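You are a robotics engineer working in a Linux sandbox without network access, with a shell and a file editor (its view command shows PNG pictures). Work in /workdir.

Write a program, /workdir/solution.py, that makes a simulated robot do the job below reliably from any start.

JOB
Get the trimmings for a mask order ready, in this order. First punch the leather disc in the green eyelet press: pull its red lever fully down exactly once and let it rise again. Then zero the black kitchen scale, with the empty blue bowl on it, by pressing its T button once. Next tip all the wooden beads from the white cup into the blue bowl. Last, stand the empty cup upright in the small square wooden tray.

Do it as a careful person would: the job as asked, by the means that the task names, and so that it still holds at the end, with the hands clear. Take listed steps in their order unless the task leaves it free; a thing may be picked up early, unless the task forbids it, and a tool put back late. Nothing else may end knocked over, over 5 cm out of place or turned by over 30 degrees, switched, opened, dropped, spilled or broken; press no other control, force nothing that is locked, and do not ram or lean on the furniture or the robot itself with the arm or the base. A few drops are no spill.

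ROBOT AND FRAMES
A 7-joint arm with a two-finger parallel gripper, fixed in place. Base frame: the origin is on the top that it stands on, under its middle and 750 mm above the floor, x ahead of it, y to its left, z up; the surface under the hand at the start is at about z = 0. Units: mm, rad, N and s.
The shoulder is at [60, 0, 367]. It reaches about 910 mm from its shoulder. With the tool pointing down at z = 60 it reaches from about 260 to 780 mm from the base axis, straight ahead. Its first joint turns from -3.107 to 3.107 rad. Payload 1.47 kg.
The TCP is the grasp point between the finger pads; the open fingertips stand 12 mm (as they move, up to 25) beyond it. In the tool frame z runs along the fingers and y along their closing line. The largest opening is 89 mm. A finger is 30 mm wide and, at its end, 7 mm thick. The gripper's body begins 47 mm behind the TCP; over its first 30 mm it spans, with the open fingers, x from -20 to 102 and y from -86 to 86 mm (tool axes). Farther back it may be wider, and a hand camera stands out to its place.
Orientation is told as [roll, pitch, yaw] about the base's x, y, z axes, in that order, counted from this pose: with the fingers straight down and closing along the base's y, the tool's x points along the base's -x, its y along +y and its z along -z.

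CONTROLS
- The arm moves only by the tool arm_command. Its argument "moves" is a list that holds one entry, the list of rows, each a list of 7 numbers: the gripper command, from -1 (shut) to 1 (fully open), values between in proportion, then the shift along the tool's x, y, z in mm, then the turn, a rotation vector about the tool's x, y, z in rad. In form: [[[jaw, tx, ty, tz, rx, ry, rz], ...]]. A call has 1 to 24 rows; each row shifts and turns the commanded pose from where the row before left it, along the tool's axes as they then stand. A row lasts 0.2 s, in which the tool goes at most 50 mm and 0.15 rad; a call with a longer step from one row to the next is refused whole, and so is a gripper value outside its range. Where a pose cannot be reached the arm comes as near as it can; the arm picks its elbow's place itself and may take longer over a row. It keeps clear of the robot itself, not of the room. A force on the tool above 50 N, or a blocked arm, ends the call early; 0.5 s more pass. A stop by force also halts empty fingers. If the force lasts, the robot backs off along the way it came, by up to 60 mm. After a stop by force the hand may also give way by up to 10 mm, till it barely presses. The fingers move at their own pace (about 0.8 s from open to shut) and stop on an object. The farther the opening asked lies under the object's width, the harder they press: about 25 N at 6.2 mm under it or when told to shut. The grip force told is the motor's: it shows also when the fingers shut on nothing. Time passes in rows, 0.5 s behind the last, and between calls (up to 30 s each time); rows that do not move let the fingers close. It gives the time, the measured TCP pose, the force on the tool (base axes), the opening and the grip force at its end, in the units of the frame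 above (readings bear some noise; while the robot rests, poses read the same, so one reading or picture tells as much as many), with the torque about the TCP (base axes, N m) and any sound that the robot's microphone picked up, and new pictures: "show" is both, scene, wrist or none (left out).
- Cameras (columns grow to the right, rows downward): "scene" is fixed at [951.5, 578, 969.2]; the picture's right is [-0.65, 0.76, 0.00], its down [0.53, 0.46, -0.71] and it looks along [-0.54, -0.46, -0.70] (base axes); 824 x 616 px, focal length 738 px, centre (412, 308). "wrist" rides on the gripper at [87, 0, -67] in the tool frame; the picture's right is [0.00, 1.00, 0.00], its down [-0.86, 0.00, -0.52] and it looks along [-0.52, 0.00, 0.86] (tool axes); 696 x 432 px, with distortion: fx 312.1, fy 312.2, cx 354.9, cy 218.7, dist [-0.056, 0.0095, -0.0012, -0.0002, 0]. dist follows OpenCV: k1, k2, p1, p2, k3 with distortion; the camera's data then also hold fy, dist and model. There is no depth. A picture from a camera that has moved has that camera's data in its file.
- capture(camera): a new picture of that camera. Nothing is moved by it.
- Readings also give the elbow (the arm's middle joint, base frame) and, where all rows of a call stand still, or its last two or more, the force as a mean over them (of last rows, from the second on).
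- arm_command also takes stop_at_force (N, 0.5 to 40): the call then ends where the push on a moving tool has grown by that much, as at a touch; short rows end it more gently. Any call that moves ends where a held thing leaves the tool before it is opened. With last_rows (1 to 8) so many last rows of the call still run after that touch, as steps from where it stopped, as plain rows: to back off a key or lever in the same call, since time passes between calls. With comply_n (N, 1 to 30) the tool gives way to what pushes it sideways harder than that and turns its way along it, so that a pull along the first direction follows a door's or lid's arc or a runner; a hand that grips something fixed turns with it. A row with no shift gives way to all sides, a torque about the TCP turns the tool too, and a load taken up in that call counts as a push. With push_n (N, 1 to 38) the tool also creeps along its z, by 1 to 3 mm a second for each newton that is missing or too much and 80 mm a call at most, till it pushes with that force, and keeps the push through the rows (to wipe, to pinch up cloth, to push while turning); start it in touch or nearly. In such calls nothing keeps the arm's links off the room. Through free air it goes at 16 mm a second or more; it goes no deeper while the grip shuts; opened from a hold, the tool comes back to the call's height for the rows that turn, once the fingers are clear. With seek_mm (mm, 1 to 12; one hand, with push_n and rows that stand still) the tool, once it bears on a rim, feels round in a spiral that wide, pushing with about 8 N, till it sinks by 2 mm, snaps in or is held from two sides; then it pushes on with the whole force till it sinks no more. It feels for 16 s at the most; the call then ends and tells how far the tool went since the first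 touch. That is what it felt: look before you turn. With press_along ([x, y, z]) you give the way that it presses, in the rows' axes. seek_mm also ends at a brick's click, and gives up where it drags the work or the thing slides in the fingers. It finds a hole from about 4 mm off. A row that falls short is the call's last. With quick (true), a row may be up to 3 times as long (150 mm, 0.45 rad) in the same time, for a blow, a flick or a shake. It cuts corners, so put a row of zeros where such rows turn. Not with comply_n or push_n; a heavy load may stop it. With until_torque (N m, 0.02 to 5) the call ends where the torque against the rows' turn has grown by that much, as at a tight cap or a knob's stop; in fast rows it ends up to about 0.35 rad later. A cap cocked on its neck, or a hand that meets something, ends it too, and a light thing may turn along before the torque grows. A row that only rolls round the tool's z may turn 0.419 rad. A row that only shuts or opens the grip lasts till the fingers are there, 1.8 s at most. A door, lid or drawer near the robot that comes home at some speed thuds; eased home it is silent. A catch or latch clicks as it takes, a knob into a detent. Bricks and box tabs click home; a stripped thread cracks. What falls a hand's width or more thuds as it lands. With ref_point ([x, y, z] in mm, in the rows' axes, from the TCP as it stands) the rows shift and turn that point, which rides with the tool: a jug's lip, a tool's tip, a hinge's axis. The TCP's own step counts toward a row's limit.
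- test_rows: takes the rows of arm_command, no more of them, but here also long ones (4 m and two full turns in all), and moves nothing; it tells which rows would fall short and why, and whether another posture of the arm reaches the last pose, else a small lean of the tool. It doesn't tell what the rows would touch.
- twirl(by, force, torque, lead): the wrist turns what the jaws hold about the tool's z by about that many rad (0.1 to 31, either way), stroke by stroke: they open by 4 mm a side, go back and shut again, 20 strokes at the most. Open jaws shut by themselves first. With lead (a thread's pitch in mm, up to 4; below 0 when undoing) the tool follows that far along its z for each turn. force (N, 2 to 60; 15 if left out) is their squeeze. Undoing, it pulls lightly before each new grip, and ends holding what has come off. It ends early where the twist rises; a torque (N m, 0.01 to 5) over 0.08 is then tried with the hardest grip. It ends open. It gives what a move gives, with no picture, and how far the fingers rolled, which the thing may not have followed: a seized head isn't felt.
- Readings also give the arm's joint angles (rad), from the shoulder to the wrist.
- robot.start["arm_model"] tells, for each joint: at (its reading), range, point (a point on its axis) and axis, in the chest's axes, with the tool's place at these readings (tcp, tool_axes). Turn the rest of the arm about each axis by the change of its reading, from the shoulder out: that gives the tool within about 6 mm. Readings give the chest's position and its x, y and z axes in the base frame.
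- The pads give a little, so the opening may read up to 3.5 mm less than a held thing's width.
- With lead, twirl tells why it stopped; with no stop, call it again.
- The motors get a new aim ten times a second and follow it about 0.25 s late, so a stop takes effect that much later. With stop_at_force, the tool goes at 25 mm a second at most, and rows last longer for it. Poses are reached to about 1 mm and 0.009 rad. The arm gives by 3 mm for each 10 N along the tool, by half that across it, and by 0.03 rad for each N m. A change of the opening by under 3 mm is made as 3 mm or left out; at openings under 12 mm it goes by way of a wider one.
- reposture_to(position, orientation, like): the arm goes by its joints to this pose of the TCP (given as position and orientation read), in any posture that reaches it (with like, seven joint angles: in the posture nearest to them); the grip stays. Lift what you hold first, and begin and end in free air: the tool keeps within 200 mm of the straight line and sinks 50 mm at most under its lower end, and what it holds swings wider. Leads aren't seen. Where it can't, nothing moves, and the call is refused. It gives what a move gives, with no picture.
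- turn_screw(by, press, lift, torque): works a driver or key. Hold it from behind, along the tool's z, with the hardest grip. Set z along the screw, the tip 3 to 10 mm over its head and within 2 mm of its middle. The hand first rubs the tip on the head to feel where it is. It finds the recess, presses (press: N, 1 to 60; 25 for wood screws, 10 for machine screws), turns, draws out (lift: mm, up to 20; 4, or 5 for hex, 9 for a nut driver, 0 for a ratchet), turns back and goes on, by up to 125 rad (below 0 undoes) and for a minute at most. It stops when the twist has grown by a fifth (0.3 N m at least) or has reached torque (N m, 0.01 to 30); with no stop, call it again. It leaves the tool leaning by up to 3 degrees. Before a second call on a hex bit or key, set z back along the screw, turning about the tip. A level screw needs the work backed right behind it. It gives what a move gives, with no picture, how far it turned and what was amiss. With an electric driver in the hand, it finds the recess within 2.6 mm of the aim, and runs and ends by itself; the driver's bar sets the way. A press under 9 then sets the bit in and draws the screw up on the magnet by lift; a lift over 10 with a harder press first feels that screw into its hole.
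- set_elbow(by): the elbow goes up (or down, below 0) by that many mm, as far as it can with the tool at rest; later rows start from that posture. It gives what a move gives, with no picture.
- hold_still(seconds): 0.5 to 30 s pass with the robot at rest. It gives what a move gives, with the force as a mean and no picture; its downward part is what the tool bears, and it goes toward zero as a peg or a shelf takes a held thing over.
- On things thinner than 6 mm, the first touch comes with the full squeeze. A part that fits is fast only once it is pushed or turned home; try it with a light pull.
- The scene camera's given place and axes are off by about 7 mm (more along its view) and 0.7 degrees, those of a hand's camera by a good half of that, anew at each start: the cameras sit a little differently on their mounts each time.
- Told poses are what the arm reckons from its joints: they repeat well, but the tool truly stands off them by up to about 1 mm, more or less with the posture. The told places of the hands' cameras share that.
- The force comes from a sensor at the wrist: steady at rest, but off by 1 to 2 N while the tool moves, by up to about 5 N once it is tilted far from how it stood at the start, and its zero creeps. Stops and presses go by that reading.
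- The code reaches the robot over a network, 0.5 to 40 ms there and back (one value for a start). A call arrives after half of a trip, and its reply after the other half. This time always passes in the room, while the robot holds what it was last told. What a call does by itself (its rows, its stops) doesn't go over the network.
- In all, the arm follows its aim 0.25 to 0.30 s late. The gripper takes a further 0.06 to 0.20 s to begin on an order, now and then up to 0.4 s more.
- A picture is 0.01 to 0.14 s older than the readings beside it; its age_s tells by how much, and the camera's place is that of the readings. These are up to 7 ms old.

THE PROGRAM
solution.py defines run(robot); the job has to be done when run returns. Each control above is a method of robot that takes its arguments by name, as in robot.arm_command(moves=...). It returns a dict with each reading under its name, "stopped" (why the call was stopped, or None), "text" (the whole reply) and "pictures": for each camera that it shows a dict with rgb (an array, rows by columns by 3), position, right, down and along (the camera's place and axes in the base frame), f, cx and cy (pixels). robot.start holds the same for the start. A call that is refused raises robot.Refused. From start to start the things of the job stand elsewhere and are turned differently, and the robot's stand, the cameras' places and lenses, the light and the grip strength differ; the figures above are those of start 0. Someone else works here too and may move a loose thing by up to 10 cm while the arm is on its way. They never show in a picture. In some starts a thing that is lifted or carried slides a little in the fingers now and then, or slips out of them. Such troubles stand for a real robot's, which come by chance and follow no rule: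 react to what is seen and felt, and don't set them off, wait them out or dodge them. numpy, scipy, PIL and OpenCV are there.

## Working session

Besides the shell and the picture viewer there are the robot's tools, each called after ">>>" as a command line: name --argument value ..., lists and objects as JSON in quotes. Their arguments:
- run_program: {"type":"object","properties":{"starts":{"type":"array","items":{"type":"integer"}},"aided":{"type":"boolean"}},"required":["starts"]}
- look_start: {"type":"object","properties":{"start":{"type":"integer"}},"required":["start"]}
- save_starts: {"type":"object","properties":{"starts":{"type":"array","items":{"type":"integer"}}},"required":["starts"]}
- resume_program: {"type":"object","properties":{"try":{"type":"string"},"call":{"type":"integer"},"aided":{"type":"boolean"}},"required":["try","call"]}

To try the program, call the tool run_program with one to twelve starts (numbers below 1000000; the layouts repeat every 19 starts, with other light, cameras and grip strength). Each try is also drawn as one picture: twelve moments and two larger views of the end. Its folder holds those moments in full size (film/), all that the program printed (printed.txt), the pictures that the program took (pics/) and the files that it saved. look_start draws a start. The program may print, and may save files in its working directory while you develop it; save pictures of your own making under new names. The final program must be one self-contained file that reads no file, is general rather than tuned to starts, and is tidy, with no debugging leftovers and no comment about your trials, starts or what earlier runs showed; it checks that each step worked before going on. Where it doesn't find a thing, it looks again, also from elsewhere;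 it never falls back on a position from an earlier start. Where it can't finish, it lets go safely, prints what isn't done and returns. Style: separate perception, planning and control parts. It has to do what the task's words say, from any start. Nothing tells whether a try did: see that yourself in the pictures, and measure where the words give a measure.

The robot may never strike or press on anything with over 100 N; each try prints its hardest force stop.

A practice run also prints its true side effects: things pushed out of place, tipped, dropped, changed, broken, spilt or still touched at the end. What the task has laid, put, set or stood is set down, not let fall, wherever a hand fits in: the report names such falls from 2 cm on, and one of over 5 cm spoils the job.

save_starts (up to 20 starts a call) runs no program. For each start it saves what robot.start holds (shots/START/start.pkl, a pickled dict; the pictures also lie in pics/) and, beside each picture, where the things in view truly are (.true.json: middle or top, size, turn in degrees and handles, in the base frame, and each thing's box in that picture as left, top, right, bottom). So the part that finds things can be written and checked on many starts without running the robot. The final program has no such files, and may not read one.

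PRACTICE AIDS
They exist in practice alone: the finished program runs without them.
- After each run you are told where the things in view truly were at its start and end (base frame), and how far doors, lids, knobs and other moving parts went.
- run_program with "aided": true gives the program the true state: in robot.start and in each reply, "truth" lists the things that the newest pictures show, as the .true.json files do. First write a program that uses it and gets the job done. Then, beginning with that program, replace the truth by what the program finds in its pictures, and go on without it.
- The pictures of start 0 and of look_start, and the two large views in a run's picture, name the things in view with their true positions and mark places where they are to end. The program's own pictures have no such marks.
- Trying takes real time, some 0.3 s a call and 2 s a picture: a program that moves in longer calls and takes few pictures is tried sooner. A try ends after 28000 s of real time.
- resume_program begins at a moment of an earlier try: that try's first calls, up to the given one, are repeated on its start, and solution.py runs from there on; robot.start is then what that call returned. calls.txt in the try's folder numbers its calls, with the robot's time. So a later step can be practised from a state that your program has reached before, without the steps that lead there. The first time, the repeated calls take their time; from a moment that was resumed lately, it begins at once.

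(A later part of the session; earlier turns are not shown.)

```bash
cd /workdir; cat parts/3_plan.py
```

```text
# ======================================================================================
# Planning
# ======================================================================================

GATE_HEIGHT, GATE_RADIUS = 500.0, 580.0     # where the arm may change its posture freely
UNSEEN_HEIGHT = 340.0                       # what stands behind the surveyed area is taken to be this tall
GRIP_HEIGHT, GRIP_SHORT = 40.0, 2.0         # of the TCP: over the table; short of the cup's axis
GRIP_OPENING, GRIP_TILTS = 81.0, (56 * DEG, 48 * DEG)
HOVER, CARRY_HEIGHT = 70.0, 180.0           # of the TCP over a grip; of the rim over the table
FORK_RADIUS, FORK_SLANT = 187.0, 20 * DEG   # where and how the fingers straddle the lever
FORK_WIDE, FORK_NARROW = 58.0, 34.0         # their openings on the way there and in the pull
FULL_TIP, UTMOST_TIP = 124 * DEG, 132 * DEG
GOOD, UNFIT = 1.0, 100.0                    # costs: not worth bettering; not to be taken

# A way of doing a step: what was chosen, and the poses that the tool goes through.
Route = namedtuple("Route", "choice poses")
# A route with its cost, and the postures in which it begins (None: as the arm stands) and ends.
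Plan = namedtuple("Plan", "cost choice poses posture end")


# ---- Poses for the steps ----

def survey_pose(azimuth, radius):
    """The camera looks down from high over the table, and back at the base when close in."""
    tilt = np.interp(radius, [330, 560], [15, 25]) * DEG
    return at_height(SHOULDER + heading(azimuth) * radius, GATE_HEIGHT), lean(azimuth, tilt)


def gate_over(pose):
    """A pose high over the given one, drawn in to where the arm is at ease."""
    out = np.clip(apart(pose[0], SHOULDER), 380, GATE_RADIUS)
    return at_height(SHOULDER + heading(bearing(pose[0])) * out, GATE_HEIGHT), pose[1]


def rise_routes(pose):
    """Ways from a pose up to its gate: straight, up first, or back along the fingers first."""
    firsts = [UP * 100, UP * 40, UP * 60 - pose[1][:, 2] * 80]
    return [Route(None, [shifted(pose, by), gate_over(shifted(pose, by))]) for by in firsts]


def fork_pose(press, angle, back=0.0):
    """The fingers astride the lever's handle, coming from its end."""
    axis, along = heading(press[2] + math.pi / 2), placed(on_lever(UP, angle), press) - placed(on_lever(0 * UP), press)
    z = axis * math.sin(FORK_SLANT) - along * math.cos(FORK_SLANT)
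    x = axis * math.cos(FORK_SLANT) + along * math.sin(FORK_SLANT)
    return placed(on_lever(UP * FORK_RADIUS, angle), press) - z * back, np.column_stack([x, np.cross(z, x), z])


def fork_arc(press, first, last, step=5 * DEG):
    count = math.ceil(abs(last - first) / step)
    return [fork_pose(press, angle) for angle in np.linspace(first, last, count + 1)[1:]]


def fork_angle(press, position):
    """The lever's angle at which the fork has this position."""
    offset = position - at_height(press, PIVOT_HEIGHT)
    return math.atan2(offset @ heading(press[2]), offset[2])


def lever_routes(press):
    poses = [fork_pose(press, LEVER_UP, 100), fork_pose(press, LEVER_UP)]
    return [Route(None, poses + fork_arc(press, LEVER_UP, LEVER_DOWN + 3 * DEG))]


def fingertip_pose(point, azimuth):
    axes = lean(azimuth, 28 * DEG)
    return point - axes @ SHUT_FINGERTIP, axes


def display_look(display, azimuth, height):
    """A pose from which the display and the button are seen past the shut fingers."""
    return fingertip_pose(placed(BUTTON * [1, 0.3, 1], display) - heading(azimuth) * 105 + UP * height, azimuth)


def button_routes(display):
    button = placed(BUTTON, display)
    return [Route(azimuth, [display_look(display, azimuth, 190), display_look(display, azimuth, 90),
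                            fingertip_pose(button + UP * 60, azimuth), fingertip_pose(button + UP * 12, azimuth)])
            for azimuth in bearing(button) + np.array([0, -25, 25, -50, 50]) * DEG]


def peek_routes(display, azimuth):
    """Ways to poses from which the display is seen under a bowl that overhangs it."""
    return [Route(None, [shifted(display_look(display, azimuth, 110), heading(display[2] + turn) * out)])
            for turn, out in product((0, -0.5, 0.5), (150, 190))]


def fresh_hold(tilt):
    return Hold(lean(0, tilt).T @ [GRIP_SHORT, 0, CUP_HEIGHT - GRIP_HEIGHT], tilt)


def slide(hold):
    """How far the cup has slid down from a fresh hold."""
    return (lean(0, hold.tilt) @ (fresh_hold(hold.tilt).rim - hold.rim))[2]


def cup_place(hold, pose):
    """Where the held cup's rim is, and the azimuth of the hand."""
    return pose[0] + pose[1] @ hold.rim, math.atan2(pose[1][0, 1], -pose[1][1, 1])


def cup_tip(hold, pose):
    """How far the held cup is tipped."""
    return hold.tilt - math.atan2(pose[1][2, 0], -pose[1][2, 2])


def cup_pose(hold, rim, azimuth, tip=0.0):
    """The tool pose that puts the rim's middle there, with the cup tipped toward the azimuth."""
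    axes = lean(azimuth, hold.tilt - tip)
    return rim - axes @ hold.rim, axes


def pour_pose(hold, bowl, azimuths, tip):
    """The lip over the bowl and as low as the cup's wall and the hand's camera allow.

    Before any bead can leave, the hand swings from the first azimuth to the second and
    keeps high enough for the cup to slide in the fingers without meeting the bowl.
    """
    degrees = tip / DEG
    azimuth = np.interp(degrees, [0, 45], azimuths)
    height = np.interp(degrees, [0, 30, 45, 62, 75, 90, 105, 120, 140], [106, 92, 78, 32, 18, 12, 12, 13, 25])
    height += max(slide(hold), 0) * max(-math.cos(tip), 0)
    short = np.interp(degrees, [0, 60, 90, 120, 140], [10, 14, 18, 14, 8])
    lip = at_height(bowl, BOWL_RIM + height) - heading(azimuth) * short
    rim = lip - CUP_RADIUS * (heading(azimuth) * math.cos(tip) - UP * math.sin(tip))
    return cup_pose(hold, rim, azimuth, tip)


def pour_arc(hold, bowl, azimuths, first, last, step=6 * DEG):
    count = max(1, math.ceil(abs(last - first) / step))
    return [pour_pose(hold, bowl, azimuths, tip) for tip in np.linspace(first, last, count + 1)[1:]]


def grip_routes(cup):
    return [Route((azimuth, tilt), [shifted(pose, UP * HOVER), pose])
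            for tilt, azimuth in product(GRIP_TILTS, np.arange(-180, 180, 15) * DEG)
            for pose in [cup_pose(fresh_hold(tilt), at_height(cup, CUP_HEIGHT), azimuth)]]


def carry_ways(hold, pose, goal_pose):
    """Ways for the upright cup from one pose to over another: straight, or by a side."""
    (start, azimuth), (goal, goal_azimuth) = cup_place(hold, pose), cup_place(hold, goal_pose)
    height = max(CARRY_HEIGHT, start[2])
    side = np.cross(UP, goal - start) / max(apart(goal, start), 1)
    swing = wrapped(goal_azimuth - azimuth)
    return [[cup_pose(hold, at_height(start, height), azimuth),
             cup_pose(hold, at_height((start + goal) / 2 + side * detour, height), azimuth + swing * share),
             cup_pose(hold, at_height(goal, CARRY_HEIGHT), goal_azimuth)]
            for detour, share in ((0, 0.5), (110, 0.25), (-110, 0.25))]


def pour_routes(hold, pose, bowl):
    """The choice is the pour's two azimuths; the first three poses carry the cup to the bowl."""
    routes = []
    for side, first, second in product((-1, 1), (25, 55, 85), (90, 120, 150)):
        azimuths = bearing(bowl) + side * np.array([first, second]) * DEG
        upright = pour_pose(hold, bowl, azimuths, 0)
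        pour = [upright] + pour_arc(hold, bowl, azimuths, 0, UTMOST_TIP, 12 * DEG)
        routes += [Route(azimuths, way + pour) for way in carry_ways(hold, pose, upright)]
    return routes


def tray_spot(tray):
    """Where the cup's rim goes: over the tray's middle, or a little nearer if that is far out."""
    nearer = np.interp(apart(tray, SHOULDER), [780, 840], [0, 9])
    return at_height(tray, TRAY_FLOOR + CUP_HEIGHT) - heading(bearing(tray)) * nearer


def stand_routes(hold, spot, pose=None, short=170):
    """Ways to stand the cup on a spot; the choice is the hand's azimuth there.

    The last three poses: short of the spot, so that it shows beyond the cup; over it; on it.
    """
    routes = []
    for azimuth in bearing(spot) + np.arange(-180, 180, 15) * DEG:
        rims = at_height(spot - heading(azimuth) * short, CARRY_HEIGHT), spot + UP * HOVER, spot
        poses = [cup_pose(hold, rim, azimuth) for rim in rims]
        ways = [[]] if pose is None else carry_ways(hold, pose, poses[0])
        routes += [Route(azimuth, way + poses) for way in ways]
    return routes


# ---- What is in the way, and what must keep clear of it ----

def upright_cylinder(place, radius, top, step=6.0):
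    points = block((-radius, radius), (-radius, radius), (0, top), step)
    rim = [ring(radius, z, math.ceil(2 * math.pi * radius / step)) for z in np.arange(top, 0, -step)]
    return np.vstack(rim + [points[np.hypot(points[:, 0], points[:, 1]) < radius]]) + at_height(place, 0)


def robot_points():
    return np.vstack([block((-110, 165), (-120, 220), (0, 125), 15), upright_cylinder((-55, 177), 25, 900, 15)])


def press_points(press, with_lever=True):
    solids = [block(*solid, 6) for solid in [PRESS_PLATE] + PRESS_FRAME]
    if with_lever:
        solids.append(on_lever(block(*LEVER_BAR, 6)))
    return placed(np.vstack(solids), press)


def thing_points(kind, place):
    if kind is PRESS:
        return press_points(place)
    if kind is DISPLAY:
        return placed(block(*SCALE_BODY, 8), place)
    if kind is TRAY:
        return placed(block((-52, 52), (-52, 52), (0, TRAY_RIM), 8), place)
    return upright_cylinder(place, kind.top[0, 0], kind.top[0, 2])


def hand_balls(opening, hold=None):
    """Rows of (x, y, z, radius, room wanted) that cover the hand, and a held cup, in the tool frame."""
    half = opening / 2
    tip = 25 - 13 * (opening / FULL_OPENING) ** 2
    sided = [(x, half + 3, tip - 7, 8) for x in (-8, 8)]
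    sided += [(0, half + 4, tip - 24, 15), (0, half + 10, tip - 44, 18), (0, 0.6 * half + 43, -62, 20),
              (0, 27, -72, 32), (0, 22, -120, 38)]
    balls = [(x, y * side, z, radius, 14) for x, y, z, radius in sided for side in (1, -1)]
    balls += [(-44, 0, -97, 20, 16), (-44, 0, -115, 20, 16), (90, 0, -84, 24, 14), (58, 0, -110, 14, 14)]
    balls += [(0, 0, -back, 48, 30) for back in (165, 210, 255)]
    if hold is not None:
        wall = np.vstack([ring(CUP_RADIUS - 3, -3, 10), ring(CUP_FOOT_RADIUS - 3, 14 - CUP_HEIGHT, 6)])
        balls += [(*point, 3, 6) for point in wall @ lean(0, hold.tilt) + hold.rim]
    return np.array(balls, float)


class ArmModel:
    """The arm's kinematics, for many postures at once."""

    def __init__(self, start):
        model = start["arm_model"]
        chest, origin = np.array(start["chest axes"]).T, np.array(start["chest position"])
        self.at, self.limits = np.array(model["at"]), np.array(model["range"]).T
        self.points, self.axes = np.array(model["point"]) @ chest.T + origin, np.array(model["axis"]) @ chest.T
        self.tool = chest @ model["tcp"] + origin, chest @ np.array(model["tool_axes"]).T

    def chain(self, joints):
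        """The tool's position and axes, and each joint's point and axis."""
        turn, shift, points, axes = np.tile(np.eye(3), (len(joints), 1, 1)), 0.0, [], []
        for point, axis, angle in zip(self.points, self.axes, (joints - self.at).T):
            points.append(turn @ point + shift)
            axes.append(turn @ axis)
            turn = turn @ turned(angle[:, None] * axis)
            shift = points[-1] - turn @ point
        return turn @ self.tool[0] + shift, turn @ self.tool[1], np.stack(points, 1), np.stack(axes, 1)

    def toward(self, joints, positions, tools, liked=None):
        """One least-motion step toward the poses, and how far off (mm) the tool was before it."""
        tcp, tool, points, axes = self.chain(joints)
        twist = Rotation.from_matrix(tools @ tool.transpose(0, 2, 1)).as_rotvec()
        error = np.hstack([(positions - tcp) / 300, twist])[..., None]
        columns = np.concatenate([np.cross(axes, tcp[:, None] - points) / 300, axes], 2)
        jacobian = columns.transpose(0, 2, 1)
        inverse = columns @ np.linalg.inv(jacobian @ columns + 1e-4 * np.eye(6))
        drift = np.zeros_like(error[:, :1]) * joints[..., None] if liked is None else 0.1 * (liked - joints)[..., None]
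        step = (drift + inverse @ (error - jacobian @ drift))[..., 0]
        step *= np.minimum(1, 0.3 / (np.abs(step).max(1, keepdims=True) + 1e-9))
        return np.clip(joints + step, *self.limits), 300 * np.linalg.norm(error[..., 0], axis=1)

    def postures(self, poses, swivels, wrists):
        """For each pose, postures with the elbow swivelled and the wrist rolled in several ways."""
        seeds, which = [], []
        for (k, (position, tool)), swivel, wrist in product(enumerate(poses), swivels, wrists):
            azimuth = bearing(position - 250 * tool[:, 2])
            roll = wrapped(azimuth - math.atan2(tool[0, 1], -tool[1, 1]) - wrist)
            seeds.append([azimuth + swivel * 0.6, 0.2, -swivel, 1.6, wrist, 1.0, np.clip(roll, -2.8, 2.8)])
            which.append(k)
        positions, tools = (np.array([poses[k][part] for k in which]) for part in (0, 1))
        joints = seeds = np.array(seeds)
        for count in range(40):
            joints, miss = self.toward(joints, positions, tools, seeds if count < 32 else None)
        return joints[miss < 1], np.array(which)[miss < 1]

    def swing(self, first, last, arch, stoop):
        """Postures a short way apart, from one to another, by which hand and wrist rise instead of sinking.

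        The upper arm stoops forward on the way, which takes the elbow off what stands behind it.
        """
        share = np.linspace(0, 1, 2 + int(np.abs(last - first).max() / 0.7))[:, None]
        joints, wanted = first + share * (last - first), None
        if stoop:
            joints = np.insert(joints, [1, -1], [first, last], axis=0)
            share = np.insert(share, [1, -1], [[0], [1]], axis=0)
            joints[1:-1, [1, 3]] += np.clip(-joints[1:-1, [1]], 0, stoop) * [1, -1]
        for _ in range(12):
            tcp, tool, points, axes = self.chain(joints)
            spots = np.stack([tcp, tcp - 250 * tool[:, :, 2]], 1)
            if wanted is None:
                wanted = spots[0, :, 2] + share * (spots[-1, :, 2] - spots[0, :, 2]) + arch * np.sin(math.pi * share)
            lifts = np.cross(axes[:, None], spots[:, :, None] - points[:, None])[..., 2]
            lack = np.maximum(wanted - spots[..., 2], 0)[..., None]
            step = lifts.transpose(0, 2, 1) @ np.linalg.solve(lifts @ lifts.transpose(0, 2, 1) + 900 * np.eye(2), lack)
            joints = np.clip(joints + 0.6 * step[..., 0], *self.limits)
        return joints

    def balls(self, joints, hand):
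        """Middles, radii and room wanted of the balls that cover the hand and the arm."""
        tcp, tool, points, axes = self.chain(joints)
        elbow, wrist, forearm = points[:, 3], points[:, 5], axes[:, 4]
        arm = [(wrist - back * forearm, 52) for back in range(0, 281, 56)]
        arm += [(wrist - 65 * axes[:, 5] - back * forearm, 45) for back in (0, 50, 100)]
        arm += [(elbow, 65), (elbow + 60 * axes[:, 3], 55)]
        middles = np.concatenate([tcp[:, None] + hand[:, :3] @ tool.transpose(0, 2, 1),
                                  np.stack([middle for middle, _ in arm], 1)], 1)
        return middles, np.r_[hand[:, 3], [radius for _, radius in arm]], np.r_[hand[:, 4], [55] * len(arm)]


class Planner:
    """Ranks routes by how the arm would fare on them among the given obstacles."""

    def __init__(self, model, obstacles, hand):
        self.model, self.tree, self.hand = model, cKDTree(obstacles), hand

    def crowding(self, joints):
        """For each posture and ball: 0 with all the room wanted, 1 at a touch."""
        middles, radii, wanted = self.model.balls(joints, self.hand)
        room = np.minimum(self.tree.query(middles, distance_upper_bound=120)[0], middles[..., 2])
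        unseen = np.hypot(np.maximum(middles[..., 0] - WORK_AREA[0][0], 0), np.maximum(middles[..., 2] - UNSEEN_HEIGHT, 0))
        room = np.minimum(room, unseen)
        column = np.linalg.norm(middles - np.minimum(middles[..., 2:], SHOULDER[2]) * UP - SHOULDER * [1, 1, 0], axis=-1)
        room[:, :len(self.hand)] = np.minimum(room, column - 75)[:, :len(self.hand)]
        return np.maximum(0, 1 - (room - radii) / wanted)

    def follow(self, joints, ways):
        """The cost of each way from the posture beside it."""
        paths = [subdivide(way, 30, 0.12) for way in ways]
        cost, crowding, strain, haste = np.zeros(len(ways)), None, np.zeros(len(ways)), np.zeros(len(ways))
        joints, lengths = joints.copy(), np.array([len(path[0]) for path in paths])
        for k in range(lengths.max()):
            live = np.flatnonzero((k < lengths) & (cost < UNFIT))
            if not len(live):
                break
            positions, tools = (np.array([paths[i][part][k] for i in live]) for part in (0, 1))
            after = joints[live]
            for _ in range(3):
                after, miss = self.model.toward(after, positions, tools)
            near = self.crowding(after)
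            crowding = np.zeros((len(ways), near.shape[1])) if crowding is None else crowding
            crowding[live] = np.maximum(crowding[live], near)
            spare = np.minimum(after - self.model.limits[0], self.model.limits[1] - after).min(1)
            strain[live] = np.maximum(strain[live], 1 - spare / 0.35)
            haste[live] = np.maximum(haste[live], np.abs(after - joints[live]).max(1) / 0.2 - 1)
            cost[live] += 0.1 * np.linalg.norm(after - joints[live], axis=1) + UNFIT * ((miss > 2) | (near.max(1) > 1))
            joints[live] = after
        return cost + 4 * np.sum(crowding ** 2, 1) + 6 * strain ** 2 + 3 * haste, joints

    def from_here(self, joints, pose, routes):
        """Plans that go on from where the arm stands, best first."""
        costs, ends = self.follow(np.tile(joints, (len(routes), 1)), [[pose] + route.poses for route in routes])
        return self.ranked([Plan(cost, *route, None, end) for cost, route, end in zip(costs, routes, ends)])

    def from_gate(self, routes, swivels=(0, -0.6, 0.6), wrists=(0, -1.6, 1.6)):
        """Plans that begin with a new posture high over the route, best first.

        The postures are chosen at the routes' ends and followed backward.
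        """
        ways = [route.poses[::-1] + [gate_over(route.poses[0])] for route in routes]
        ends, which = self.model.postures([way[0] for way in ways], swivels, wrists)
        if not len(which):
            return []
        costs, postures = self.follow(ends, [ways[k] for k in which])
        costs += 0.3 * np.abs(ends[:, 2]) + 0.1 * np.abs(ends[:, 4])
        return self.ranked([Plan(cost, *routes[k], first, last)
                            for cost, k, first, last in zip(costs, which, postures, ends)])

    def easiest(self, pose):
        """The posture for a pose that has the most room, with the elbow up if that makes no difference."""
        postures = self.model.postures([pose], (0, -0.7, 0.7, -1.4, 1.4), [0])[0]
        return postures[np.argmin(self.crowding(postures).max(1) + 0.1 * np.abs(postures[:, 2]))]

    def stations(self, first, last):
        """The postures by which the arm gets from first to last with the most room."""
        def crowding(swing):
            near = self.crowding(np.vstack([np.linspace(a, b, 7) for a, b in zip(swing, swing[1:])]))
            return np.max(near - np.maximum(near[[0, -1]].max(0) - 0.6, 0))

        swings = [self.model.swing(first, last, arch, stoop) for stoop, arch in product((0, 0.5, 1), (0, 60, 140))]
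        swing = min(swings, key=lambda swing: crowding(swing) + 0.01 * len(swing))
        if crowding(swing) > 0.95:
            raise Setback("no clear way to another posture")
        return swing[1:][np.abs(np.diff(swing, axis=0)).max(1) > 0.01]

    @staticmethod
    def ranked(plans):
        return sorted((plan for plan in plans if plan.cost < UNFIT), key=lambda plan: plan.cost)


def plan_grip(model, obstacles, cup, onward):
    """The best grip of the cup from which onward(hold, pose) has a route that fits too."""
    grips = Planner(model, obstacles, hand_balls(GRIP_OPENING)).from_gate(grip_routes(cup))
    best, least, tried = None, UNFIT, []
    for grip in grips:
        if grip.cost + GOOD > least or len(tried) == 40:
            break
        if any(grip.choice == other.choice and np.abs(grip.end - other.end).max() < 0.4 for other in tried):
            continue
        tried.append(grip)
        hold = fresh_hold(grip.choice[1])
        planner = Planner(model, obstacles, hand_balls(2 * CUP_RADIUS, hold))
        plans = planner.from_here(grip.end, grip.poses[-1], onward(hold, grip.poses[-1]))
        if plans and grip.cost + plans[0].cost < least:
            best, least = grip, grip.cost + plans[0].cost
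    return best
```

```bash
cd /workdir; head -c 29000 parts/4_control.py
```

```text
# ======================================================================================
# Control
# ======================================================================================

MOST_ROWS = 24
# Paces: the longest shift and turn of a row.
BRISK, GENTLE, CAREFUL, SLOW = (40, 0.12), (20, 0.08), (10, 3 * DEG), (4, 1.5 * DEG)


class Arm:
    """Moves the tool through poses, works the fingers and takes pictures."""

    def __init__(self, robot):
        self.robot, self.reading = robot, robot.start
        self.aim, self.opening = self.pose, FULL_OPENING
        self.mount = np.zeros(6)

    @property
    def pose(self):
        axes = Rotation.from_euler("xyz", self.reading["orientation"]).as_matrix() @ TOOL_AT_ZERO
        return np.array(self.reading["position"], float), axes

    @property
    def joints(self):
        return np.array(self.reading["joint angles"], float)

    @property
    def width(self):
        return self.reading["width"]

    @property
    def lift(self):
        """The upward force on the tool."""
        return self.reading["ft_force"][2]

    def row(self, shift=(0, 0, 0), turn=(0, 0, 0)):
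        return [float(value) for value in (2 * self.opening / FULL_OPENING - 1, *shift, *turn)]

    def move(self, poses, pace, **options):
        """Go straight from pose to pose; gives why that ended early, or None."""
        positions, axes = subdivide([self.aim] + poses, *pace)
        rows = [self.row(axes[k].T @ (positions[k + 1] - positions[k]), turn_between(axes[k], axes[k + 1]))
                for k in range(len(axes) - 1)]
        for first in range(0, len(rows), MOST_ROWS):
            last = min(first + MOST_ROWS, len(rows))
            self.reading = self.robot.arm_command(moves=[rows[first:last]], **options)
            self.aim = positions[last], axes[last]
            position, tool = self.pose
            short = np.linalg.norm(position - self.aim[0]) > 10 or np.linalg.norm(turn_between(tool, self.aim[1])) > 0.07
            if self.reading["stopped"] or short:
                self.aim = self.pose
                return self.reading["stopped"] or "the arm fell short"
        return None

    def go(self, poses, pace=BRISK):
        stopped = self.move(poses, pace)
        if stopped:
            raise Setback(stopped)

    def touch(self, poses, step, force):
        """Creep through the poses till the tool bears on something; tells whether it did."""
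        return self.move(poses, (step, 0.02), stop_at_force=force) is not None

    def grip(self, opening):
        self.opening = opening
        self.reading = self.robot.arm_command(moves=[[self.row()]])

    def wait(self, seconds):
        self.reading = self.robot.hold_still(seconds=seconds)

    def reposture(self, pose, posture):
        orientation = Rotation.from_matrix(pose[1] @ TOOL_AT_ZERO).as_euler("xyz")
        try:
            self.reading = self.robot.reposture_to(position=pose[0].tolist(), orientation=orientation.tolist(),
                                                   like=posture.tolist())
        except self.robot.Refused as refusal:
            raise Setback(str(refusal)) from refusal
        self.aim = self.pose
        if self.reading["stopped"]:
            raise Setback(self.reading["stopped"])

    def view(self, reply):
        view = View(reply["pictures"]["wrist"], self.pose, self.width)
        view.correct(self.mount)
        return view

    def look(self):
        return self.view(self.robot.capture(camera="wrist"))


# ======================================================================================
# The job
# ======================================================================================

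# The azimuth and radius of each look: the first round, and another from elsewhere.
SURVEYS = [[(0.65, 560), (0.05, 600), (-0.55, 560), (-0.5, 330), (0.2, 330), (0.9, 330)],
           [(1.1, 480), (0.35, 620), (-0.25, 470), (-0.95, 480)]]
THINGS = PRESS, BOWL, DISPLAY, CUP, TRAY
TRIES = 5


def best(plans, what):
    if not plans:
        raise Setback(f"no clear way {what}")
    return plans[0]


class Job:
    """The steps of the job, and what is known about the table and the cup."""

    def __init__(self, robot):
        self.arm, self.model = Arm(robot), ArmModel(robot.start)
        self.places, self.clutter, self.overview = {}, np.zeros((0, 3)), []
        self.hold, self.regrips = None, 0

    # ---- Getting about ----

    def obstacles(self, *but):
        things = [thing_points(kind, place) for kind, place in self.places.items()
                  if kind not in but and not (kind is CUP and self.hold)]
        return np.vstack([robot_points(), self.clutter] + things)

    def planner(self, *but):
        return Planner(self.model, self.obstacles(*but), hand_balls(self.arm.width, self.hold))

    def from_here(self, routes, *but):
        return self.planner(*but).from_here(self.arm.joints, self.arm.pose, routes)

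    def rise(self):
        if self.arm.pose[0][2] < GATE_HEIGHT - 20:
            routes = rise_routes(self.arm.pose)
            self.arm.go((self.from_here(routes) or routes)[0].poses)

    def take_posture(self, posture):
        self.rise()
        for station in self.planner().stations(self.arm.joints, posture):
            position, axes, _, _ = self.model.chain(station[None])
            self.arm.reposture((position[0], axes[0]), station)

    def enter(self, plan):
        """Take the plan's posture high up, and come down to its first pose."""
        self.take_posture(plan.posture)
        self.arm.go(plan.poses[:1])

    # ---- Looking ----

    def look(self):
        """A view with the held cup left out; also measures how that sits in the hand."""
        view = self.arm.look()
        if self.hold is None:
            return view
        if not self.has_cup():
            raise Setback("the cup slipped out")
        self.hold = measure_hold(view, self.hold) or self.hold
        return view.without(held_points(CUP_BODY, self.hold, view.tool), 10)

    def look_around(self, looks):
        views = []
        for look in looks:
            self.take_posture(self.planner().easiest(survey_pose(*look)))
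            views.append(self.look())
        return views

    def past_bowl(self, view):
        return view.without(placed(BOWL_BODY, self.places[BOWL]), 4)

    def note(self, kind, place):
        self.places[kind] = facing_away(place, self.places[BOWL]) if kind is DISPLAY else place

    def find(self, views, kinds):
        """Search the views for things; gives those that they don't show."""
        missing = []
        for kind in kinds:
            if kind is not DISPLAY:
                place = search(views, kind)
            elif BOWL not in missing:
                place = search([self.past_bowl(view) for view in views], kind, around(self.places[BOWL], 170), 1.5)
            else:
                place = None
            if place is None:
                missing.append(kind)
            else:
                self.note(kind, place)
        return missing

    def seek(self, *kinds):
        """Look for things from high up, and from elsewhere if need be."""
        for looks in SURVEYS:
            kinds = self.find(self.look_around(looks), kinds)
            if not kinds:
                return
        raise Setback("found no " + " and no ".join(kind.name for kind in kinds))

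    def recheck(self, views, kind):
        """Bring a thing's place up to date; gives how far that changed, or infinity if it isn't seen."""
        before = self.places[kind]
        place = relocate(views, kind, before)
        if place is None:
            return math.inf
        self.note(kind, place)
        return apart(place, before)

    def survey(self):
        self.overview = [self.arm.view(self.arm.robot.start)] + self.look_around(SURVEYS[0])
        self.arm.mount = fit_mount(self.overview, self.arm.mount, (16, 5))
        missing = self.find(self.overview, THINGS)
        if missing:
            self.seek(*missing)
        known = [body for kind, place in self.places.items() for body in thing_bodies(kind, place)]
        self.clutter = clutter_points(self.overview, known)

    # ---- The press ----

    def approach_lever(self):
        """Come before the lever's end, and make sure that it is there."""
        for _ in range(TRIES):
            press = self.places[PRESS]
            obstacles = np.vstack([self.obstacles(PRESS), press_points(press, with_lever=False)])
            planner = Planner(self.model, obstacles, hand_balls(FORK_WIDE))
            self.enter(best(planner.from_gate(lever_routes(press)), "to the lever"))
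            view = self.look()
            if lever_is_up([view], press):
                self.recheck(self.overview + [view], PRESS)
                return self.places[PRESS]
            self.overview = []
            self.seek(PRESS)
        raise Setback("the lever was not seen from close by")

    def bottom_lever(self, press):
        """Push on, degree by degree, till the lever bears on its stop."""
        free = self.arm.lift
        for angle in LEVER_DOWN + np.arange(-1, 10) * DEG:
            self.arm.go([fork_pose(press, angle)], GENTLE)
            if self.arm.lift > free + 10 and fork_angle(press, self.arm.pose[0]) > LEVER_DOWN:
                return
            if self.arm.lift > free + 25:
                break
        raise Setback("the lever's stop was not felt where it is due")

    def pull_lever(self):
        arm, press = self.arm, self.approach_lever()
        arm.opening = FORK_WIDE
        arm.go([fork_pose(press, LEVER_UP, 60), fork_pose(press, LEVER_UP)], GENTLE)
        try:
            arm.grip(FORK_NARROW)
            arm.go(fork_arc(press, LEVER_UP, LEVER_DOWN - 3 * DEG), GENTLE)
            self.bottom_lever(press)
        finally:
            arm.go(fork_arc(press, fork_angle(press, arm.aim[0]), LEVER_UP), GENTLE)
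            arm.grip(FORK_WIDE)
            arm.go([fork_pose(press, LEVER_UP, 100)], GENTLE)
            arm.grip(FULL_OPENING)
        if not lever_is_up([self.look()], press) and not lever_is_up(self.look_around(SURVEYS[0]), press):
            raise Setback("the lever is not seen to be up again")

    # ---- The scale ----

    def sight_button(self, azimuth):
        """Come closer look by look; gives the button's place, or None if something has changed."""
        for height in (190, 90):
            self.arm.go([display_look(self.places[DISPLAY], azimuth, height)])
            view = self.look()
            if 12 < self.recheck([view], BOWL) < math.inf:
                return None
            view = self.past_bowl(view)
            button = find_button(view, self.places[DISPLAY])
            moved = self.recheck([view], DISPLAY) if button is None else 0
            if moved == math.inf:
                self.arm.grip(FULL_OPENING)
                self.seek(BOWL, DISPLAY)
            if moved > 12:
                return None
        return placed(BUTTON, self.places[DISPLAY]) if button is None else button

    def approach_button(self):
        """Come close to the button, from another side if it doesn't show; gives it and the hand's azimuth."""
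        tried = []
        for _ in range(TRIES):
            self.rise()
            self.arm.grip(0)
            plans = self.planner().from_gate(button_routes(self.places[DISPLAY]))
            fresh = [plan for plan in plans if all(abs(plan.choice - azimuth) > 0.2 for azimuth in tried)]
            plan = best(fresh or plans, "to the T button")
            self.enter(plan)
            button = self.sight_button(plan.choice)
            if button is not None:
                return button, plan.choice
            tried.append(plan.choice)
        raise Setback("the T button was not seen from close by")

    def press_button(self, button, azimuth):
        """Tells whether the fingertip was stopped at the button's height."""
        arm = self.arm
        arm.go([fingertip_pose(button + UP * height, azimuth) for height in (60, 7)], GENTLE)
        for _ in range(3):
            touched = arm.touch([fingertip_pose(button - UP * 12, azimuth)], 0.9, 6)
            height = (arm.pose[0] + arm.pose[1] @ SHUT_FINGERTIP - button)[2]
            if not touched or height < 2:
                break
        arm.go([fingertip_pose(button + UP * 60, azimuth), display_look(self.places[DISPLAY], azimuth, 90)], GENTLE)
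        return touched and height < 2

    def shows_zero(self, azimuth):
        """Whether the display reads zero; None if it can't be read from here or from beside it."""
        for _ in range(2):
            self.arm.wait(3)
            view = self.look()
            self.recheck([view], BOWL)
            view = self.past_bowl(view)
            sighting = examine([view], DISPLAY, self.places[DISPLAY])
            zero = reads_zero(view, sighting.place) if sighting.support > 0.6 else None
            peeks = self.from_here(peek_routes(self.places[DISPLAY], azimuth)) if zero is None else []
            if not peeks:
                return zero
            self.arm.go(peeks[0].poses)
        return None

    def zero_scale(self):
        for _ in range(2):
            button, azimuth = self.approach_button()
            if not lies_within(self.places[BOWL], self.places[DISPLAY], SCALE_PAN):
                raise Setback("the bowl is not on the scale")
            felt = self.press_button(button, azimuth)
            zero = self.shows_zero(azimuth)
            if zero or (zero is None and felt):
                return
        raise Setback("the scale does not read zero")

    # ---- The cup ----

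    def has_cup(self):
        if self.arm.width < 2 * CUP_FOOT_RADIUS - 6:
            self.hold = None
        return self.hold is not None

    def close_on_cup(self, azimuth, tilt):
        """From over the cup, go down round it look by look, and grip it if it stays where it is."""
        arm, hold = self.arm, fresh_hold(tilt)
        for height, allowed in ((HOVER, 8), (45, 5)):
            moved = self.recheck([self.look()], CUP)
            if moved > allowed:
                return moved
            pose = cup_pose(hold, at_height(self.places[CUP], CUP_HEIGHT), azimuth)
            arm.go([shifted(pose, UP * height), shifted(pose, UP * 45)], GENTLE)
        if not arm.touch([pose], 5, 8):
            seen = measure_hold(arm.look(), hold)
            if seen is not None and np.linalg.norm(seen.rim - hold.rim) < 8:
                arm.grip(0)
                self.hold = seen
        if not self.has_cup():
            arm.grip(GRIP_OPENING)
            arm.go([shifted(pose, UP * HOVER)], GENTLE)
            return self.recheck([self.look()], CUP)
        return 0

    def take_cup(self, onward):
        """Grip the cup so that one of the routes from onward(hold, pose) can follow."""
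        for _ in range(TRIES):
            plan = plan_grip(self.model, self.obstacles(CUP), self.places[CUP], onward)
            if plan is None:
                raise Setback("no clear way to the cup")
            self.rise()
            self.arm.grip(GRIP_OPENING)
            self.enter(plan)
            moved = self.close_on_cup(*plan.choice)
            if self.has_cup():
                return
            if moved == math.inf:
                self.seek(CUP)
        raise Setback("the cup could not be taken")

    def carry_to(self, spot, short):
        """Bring the upright cup to over a spot, or so far short of it; gives the hand's azimuth."""
        plans = self.from_here(stand_routes(self.hold, spot, self.arm.pose, short), TRAY)
        if plans:
            self.arm.go(plans[0].poses[:-2], GENTLE)
        elif not beads_in_cup(self.look().whole(), self.hold):
            plans = self.planner(TRAY).from_gate(stand_routes(self.hold, spot, None, short))
            self.enter(best(plans, "to stand the cup"))
        return best(plans, "to stand the cup").choice

    def set_down(self, spot, azimuth):
        """Lower the cup and let go, if it comes to stand at the height that is due; tells whether it did."""
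        arm = self.arm
        for height in (HOVER, 36):
            arm.go([cup_pose(self.hold, spot + UP * height, azimuth)], GENTLE)
            self.look()
        arm.touch([cup_pose(self.hold, spot + UP * 8, azimuth)], 3, 4)
        for _ in range(3):
            touched = arm.touch([cup_pose(self.hold, spot - UP * 12, azimuth)], 1.2, 3)
            self.look()
            rim = cup_place(self.hold, arm.pose)[0]
            if touched and rim[2] < spot[2] + 4.5:
                arm.grip(FULL_OPENING)
                self.hold, self.places[CUP] = None, at_height(rim, 0)
                break
        arm.go([shifted(arm.pose, UP * HOVER)], GENTLE)
        return self.hold is None

    def let_go(self):
        """Stand a held cup back where it was taken, and draw the hand up."""
        if self.has_cup():
            spot = at_height(self.places[CUP], CUP_HEIGHT)
            if not self.set_down(spot, self.carry_to(spot, 0)):
                raise Setback("the cup could not be put back")
        self.arm.grip(FULL_OPENING)
        self.rise()

    def with_cup(self, step):
        """Do a step with the cup; after a setback, free the hand, look afresh and begin it again."""
        for _ in range(TRIES - 1):
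            try:
                return step()
            except Setback as setback:
                print(f"Trying again: {setback}.")
                self.let_go()
                self.seek(BOWL, CUP, TRAY)
        return step()

    # ---- The beads ----

    def tip(self, azimuths, last, pace):
        first = cup_tip(self.hold, self.arm.aim)
        self.arm.go(pour_arc(self.hold, self.places[BOWL], azimuths, first, last), pace)
        return self.look()

    def check_grip(self):
        """Have the cup taken afresh, twice at most, if it has slid far down in the fingers."""
        self.look()
        if slide(self.hold) > 15 and self.regrips < 2:
            self.regrips += 1
            raise Setback("the cup slid in the fingers")

    def aim_at_bowl(self, azimuths):
        """Tip the cup as far as no bead leaves, unless the bowl has gone; gives how far that was off."""
        bowl = self.places[BOWL]
        self.arm.go([pour_pose(self.hold, bowl, azimuths, 0)], GENTLE)
        for tip, pace in ((45 * DEG, GENTLE), (62 * DEG, CAREFUL)):
            moved = self.recheck([self.tip(azimuths, tip, pace)], BOWL)
            if moved > 15:
                self.arm.go(pour_arc(self.hold, bowl, azimuths, tip, 0), GENTLE)
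                break
        return moved

    def approach_bowl(self):
        """Bring the cup over the bowl, tipped but not yet pouring; gives the pour's azimuths."""
        for _ in range(TRIES):
            plan = best(self.from_here(pour_routes(self.hold, self.arm.pose, self.places[BOWL])), "to pour")
            for poses in (plan.poses[:1], plan.poses[1:3]):
                self.arm.go(poses, GENTLE)
                self.check_grip()
            moved = self.aim_at_bowl(plan.choice)
            if moved <= 15:
                return plan.choice
            if moved == math.inf:
                break
        raise Setback("the bowl is not where it was")

    def empty_cup(self, azimuths):
        """Tip the cup over, and again further while beads are seen in it; tells whether it is empty."""
        self.tip(azimuths, 100 * DEG, SLOW)
        for last in (FULL_TIP, UTMOST_TIP, UTMOST_TIP):
            self.tip(azimuths, last, SLOW)
            self.arm.wait(1)
            if not beads_in_cup(self.tip(azimuths, 45 * DEG, GENTLE).whole(), self.hold):
                return True
            self.tip(azimuths, 80 * DEG, GENTLE)
        return False

    def pour(self):
        self.take_cup(lambda hold, pose: pour_routes(hold, pose, self.places[BOWL]))
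        azimuths, hold = self.approach_bowl(), self.hold
        try:
            return self.empty_cup(azimuths)
        finally:
            self.arm.go(pour_arc(hold, self.places[BOWL], azimuths, cup_tip(hold, self.arm.aim), 0), GENTLE)

    def tip_beads(self):
        if not self.with_cup(self.pour):
            print("Not sure that all beads are out: something still shows in the cup.")

    # ---- The tray ----

    def cup_in_tray(self):
        view = self.look()
        if self.recheck([view], CUP) == math.inf:
            self.seek(CUP, TRAY)
        elif self.recheck([view.without(placed(CUP_BODY, self.places[CUP]) + UP * TRAY_FLOOR, 4)], TRAY) == math.inf:
            self.seek(TRAY)
        return lies_within(self.places[CUP], self.places[TRAY], TRAY_MIDDLE)

    def stand(self):
        for _ in range(TRIES):
            if not self.has_cup():
                self.take_cup(lambda hold, pose: stand_routes(hold, tray_spot(self.places[TRAY]), pose))
            azimuth = self.carry_to(tray_spot(self.places[TRAY]), 170)
            moved = self.recheck([self.look()], TRAY)
            if moved == math.inf:
                self.seek(TRAY)
            elif moved < 12 and self.set_down(tray_spot(self.places[TRAY]), azimuth):
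                self.arm.go([shifted(self.arm.pose, UP * 70)], GENTLE)
                if self.cup_in_tray():
                    return
        raise Setback("the cup does not stand in the tray")

    def stand_cup(self):
        self.with_cup(self.stand)


def run(robot):
    job = Job(robot)
    steps = [("find the things", job.survey), ("punch the leather disc", job.pull_lever),
             ("zero the scale", job.zero_scale), ("tip the beads into the bowl", job.tip_beads),
             ("stand the cup in the tray", job.stand_cup)]
    try:
        while steps:
            steps[0][1]()
            steps.pop(0)
    except (Setback, robot.Refused) as setback:
        print(f"Stopped: {setback}. Not done: {'; '.join(name for name, _ in steps)}.")
    try:
        job.let_go()
    except (Setback, robot.Refused) as setback:
        print(f"The hand is not drawn clear: {setback}.")
```

```bash
cd /workdir; cat dev/build.sh dev/wrap.py dev/ed.py dev/sum.py dev/t24.py; tail -40 runs/014_start26/solution.py; cat runs/014_start26/printed.txt
```

```text
#!/bin/bash
cd /workdir; if [ "$1" = final ]; then cat parts/*.py > solution.py; else cat parts/*.py dev/wrap.py > solution.py; fi; python3 -c "import solution" && echo built


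# ---- development wrapper (not part of the final program) ----
import pickle as _pk, sys as _sys, traceback as _tb, time as _tm
_LOG=[];_EV=[];_run=run
np.set_printoptions(precision=2,suppress=True,linewidth=170)
def _say(*a):_EV.append(' '.join(str(x) for x in a))
def _who():
    f=_sys._getframe(2);n=[]
    while f and f.f_code.co_name not in('run','_run'):
        if f.f_code.co_name[0]!='_':n.append(f.f_code.co_name)
        f=f.f_back
    return '<'.join(n)
_view=Arm.view
def _v(self,reply):
    v=_view(self,reply);_LOG.append(dict(pic=reply['pictures']['wrist'],tool=self.pose,width=self.width,mount=self.mount,truth=reply.get('truth'),who=_who(),t=self.reading['time_s'],hold=tuple(_J[0].hold) if _J[0].hold else None,places={k.name:p for k,p in _J[0].places.items()}))
    _say('  view',len(_LOG)-1,_LOG[-1]['who']);return v
Arm.view=_v
_move=Arm.move
def _m(self,poses,pace,**o):
    r=_move(self,poses,pace,**o);_say('  move',_who(),'t',self.reading['time_s'],'p',self.pose[0],'q',self.joints,'F',self.reading['ft_force'],'w',self.width,o or '',('STOP '+r) if r else '',self.reading.get('sound') or '');return r
Arm.move=_m
_rp=Arm.reposture
def _rp2(self,pose,q):
    t=self.reading['time_s']
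    try:_rp(self,pose,q)
    finally:_say('  repost','dt',round(self.reading['time_s']-t,1),'p',self.pose[0],'q',self.joints,'dq',round(np.abs(self.joints-q).max(),2))
Arm.reposture=_rp2
_rz=reads_zero
def reads_zero(*a):
    r=_rz(*a);_say('  reads_zero',r);return r
_bc=beads_in_cup
def beads_in_cup(*a):
    r=_bc(*a);_say('  beads',r);return r
_fb=find_button
def find_button(*a):
    r=_fb(*a);_say('  button',r);return r
_lu=lever_is_up
def lever_is_up(*a):
    r=_lu(*a);_say('  lever_up',r);return r
_note=Job.note
def _n(self,kind,place):
    _note(self,kind,place);_say('  note',kind.name,self.places[kind])
Job.note=_n
_mh=measure_hold
def measure_hold(view,hold):
    h=_mh(view,hold);_say('  hold',None if h is None else (lean(0,h.tilt)@h.rim,round(h.tilt/DEG,1)));return h
_rk=Planner.ranked
def _r(plans):
    o=_rk(plans)
    if 'plan_grip' not in _who():_say('  plan',_who(),len(o),'of',len(plans),(round(o[0].cost,2),np.array(o[0].choice or 0 if np.ndim(o[0].choice)==0 else o[0].choice)/DEG,o[0].posture,o[0].end) if o else None)
    return o
Planner.ranked=staticmethod(_r)
_pg=plan_grip
def plan_grip(*a):
    t=_tm.process_time();p=_pg(*a);_say('  grip plan',None if p is None else (round(p.cost,2),np.array(p.choice)/DEG,p.posture,p.end),round(_tm.process_time()-t,1));return p
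_J=[];_ji=Job.__init__
def _i(self,robot):_ji(self,robot);_J.append(self)
Job.__init__=_i
_si=Setback.__init__
def _s(self,*a):_si(self,*a);_say('SETBACK',*a)
Setback.__init__=_s
def run(robot):
    try:_run(robot)
    except Exception:_say(_tb.format_exc());print(_tb.format_exc()[-600:])
    _pk.dump(dict(views=_LOG,clutter=_J[0].clutter),open('log.pkl','wb'));open('events.txt','w').write('\n'.join(_EV)+'\n')
def edit(p,pairs):
    p='/workdir/'+p;s=open(p).read()
    for a,b in pairs:
        assert a in s,(p,a)
        s=s.replace(a,b)
    open(p,'w').write(s)
def between(p,a,b,new):
    p='/workdir/'+p;s=open(p).read();i=s.index(a);j=s.index(b,i) if b else len(s)
    open(p,'w').write(s[:i]+new+s[j:])
import sys,glob,re,os
for d in sorted(glob.glob(f'/workdir/runs/{sys.argv[1]}_start*'),key=lambda d:int(d.split('start')[1])):
    s=int(d.split('start')[1])
    if not os.path.exists(d+'/events.txt'):print(s,'no events');continue
    L=open(d+'/events.txt').read().replace('np.float64','').split('\n');g=lambda k:[l.strip() for l in L if k in l]
    H=[re.findall(r'-?\d+\.\d*',l)[:3] for l in g('  hold (')];H=[[float(x) for x in h] for h in H]
    grips=[re.findall(r'-?\d+\.\d*',l)[:3] for l in g('grip plan')]
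    pl=[re.search(r'plan (\S+).*?\(\(?(-?[\d.]+)',l) for l in g('  plan ') if 'None' not in l[-6:]]
    print(s,f'L{s%19}','views',len(g('  view')),'grip',*['/'.join(x) for x in grips],'maxcost',max([float(m[2]) for m in pl if m]or[0]),'zero',*[l.split()[-1] for l in g('reads_zero')],'T',*['-' if 'None' in l else '+' for l in g('  button')],'beads',*[l.split()[-1][0] for l in g('  beads')],'nohold',len(g('hold None')),'last',H and H[-1],*g('SETBACK'),*g('Traceback'),*[l[-40:] for l in g('  move') if 'STOP' in l and 'stop_at' not in l])
from t4 import *
V=load('011_start26');pl=V[7].e['places'];pl['bowl']=np.array([692.7,114.7,0]);M=ArmModel(start_of(7))
import re;l=[l for l in open("../runs/011_start26/events.txt") if " t 137." in l and "move" in l][0];q=np.array(re.search(r" q \[(.*?)\]",l)[1].split(),float)
obs=np.vstack([robot_points()]+[thing_points(K[n],pl[n]) for n in pl if n!='cup']);tcp,R,_,_=M.chain(q[None]);pose=(tcp[0],R[0])
for dx,dz in ((0,0),(-2,-31)):
    h=fresh_hold(56*DEG);h=Hold(h.rim+lean(0,h.tilt).T@[dx,0,dz],h.tilt);P=Planner(M,obs,hand_balls(64,h));R=pour_routes(h,pose,pl['bowl'])
    p=P.from_here(q,pose,R);print(dx,dz,len(p),p and round(p[0].cost,2))
    for k in (36,39,45,48):print('   ',R[k].choice/DEG,why(P,q,[pose]+R[k].poses))
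def beads_in_cup(*a):
    r=_bc(*a);_say('  beads',r);return r
_fb=find_button
def find_button(*a):
    r=_fb(*a);_say('  button',r);return r
_lu=lever_is_up
def lever_is_up(*a):
    r=_lu(*a);_say('  lever_up',r);return r
_note=Job.note
def _n(self,kind,place):
    _note(self,kind,place);_say('  note',kind.name,self.places[kind])
Job.note=_n
_mh=measure_hold
def measure_hold(view,hold):
    h=_mh(view,hold);_say('  hold',None if h is None else (lean(0,h.tilt)@h.rim,round(h.tilt/DEG,1)));return h
_rk=Planner.ranked
def _r(plans):
    o=_rk(plans)
    if 'plan_grip' not in _who():_say('  plan',_who(),len(o),'of',len(plans),(round(o[0].cost,2),np.array(o[0].choice or 0 if np.ndim(o[0].choice)==0 else o[0].choice)/DEG,o[0].posture,o[0].end) if o else None)
    return o
Planner.ranked=staticmethod(_r)
_pg=plan_grip
def plan_grip(*a):
    t=_tm.process_time();p=_pg(*a);_say('  grip plan',None if p is None else (round(p.cost,2),np.array(p.choice)/DEG,p.posture,p.end),round(_tm.process_time()-t,1));return p
_J=[];_ji=Job.__init__
def _i(self,robot):_ji(self,robot);_J.append(self)
Job.__init__=_i
_si=Setback.__init__
def _s(self,*a):_si(self,*a);_say('SETBACK',*a)
Setback.__init__=_s
def run(robot):
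    try:_run(robot)
    except Exception:_say(_tb.format_exc());print(_tb.format_exc()[-600:])
    _pk.dump(dict(views=_LOG,clutter=_J[0].clutter),open('log.pkl','wb'));open('events.txt','w').write('\n'.join(_EV)+'\n')
def _run(robot):
    job=Job(robot);arm=job.arm;arm.opening=0;job.regrips=9
    arm.mount=np.array(MOUNT);job.places={PRESS:np.array([375.4,402.7,-45*DEG]),BOWL:np.array([692.7,114.7,0]),DISPLAY:np.array([731.5,87,-45*DEG]),CUP:np.array([239,270,0.]),TRAY:np.array([612,-225,-58*DEG])}
    job.hold=fresh_hold(56*DEG);job.look()
    az=job.approach_bowl();print(job.empty_cup(az));arm.go(pour_arc(job.hold,job.places[BOWL],az,45*DEG,0),GENTLE);job.stand_cup();job.let_go()
MOUNT= [-2.7158702993152013, 2.825654454466373, -2.3396352571657784, -0.33745413354946824, 0.1816145271501786, -2.858735559300044]
Traceback (most recent call last):
  File "solution.py", line 1599, in run
    try:_run(robot)
        ~~~~^^^^^^^
  File "solution.py", line 1606, in _run
    az=job.approach_bowl();print(job.empty_cup(az));arm.go(pour_arc(job.hold,job.places[BOWL],az,45*DEG,0),GENTLE);job.stand_cup();job.let_go()
  File "solution.py", line 1459, in approach_bowl
    plan = best(self.from_here(pour_routes(self.hold, self.arm.pose, self.places[BOWL])), "to pour")
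  File "solution.py", line 1115, in best
    raise Setback(f"no clear way {what}")
<run_path>.Setback: no clear way to pour
```

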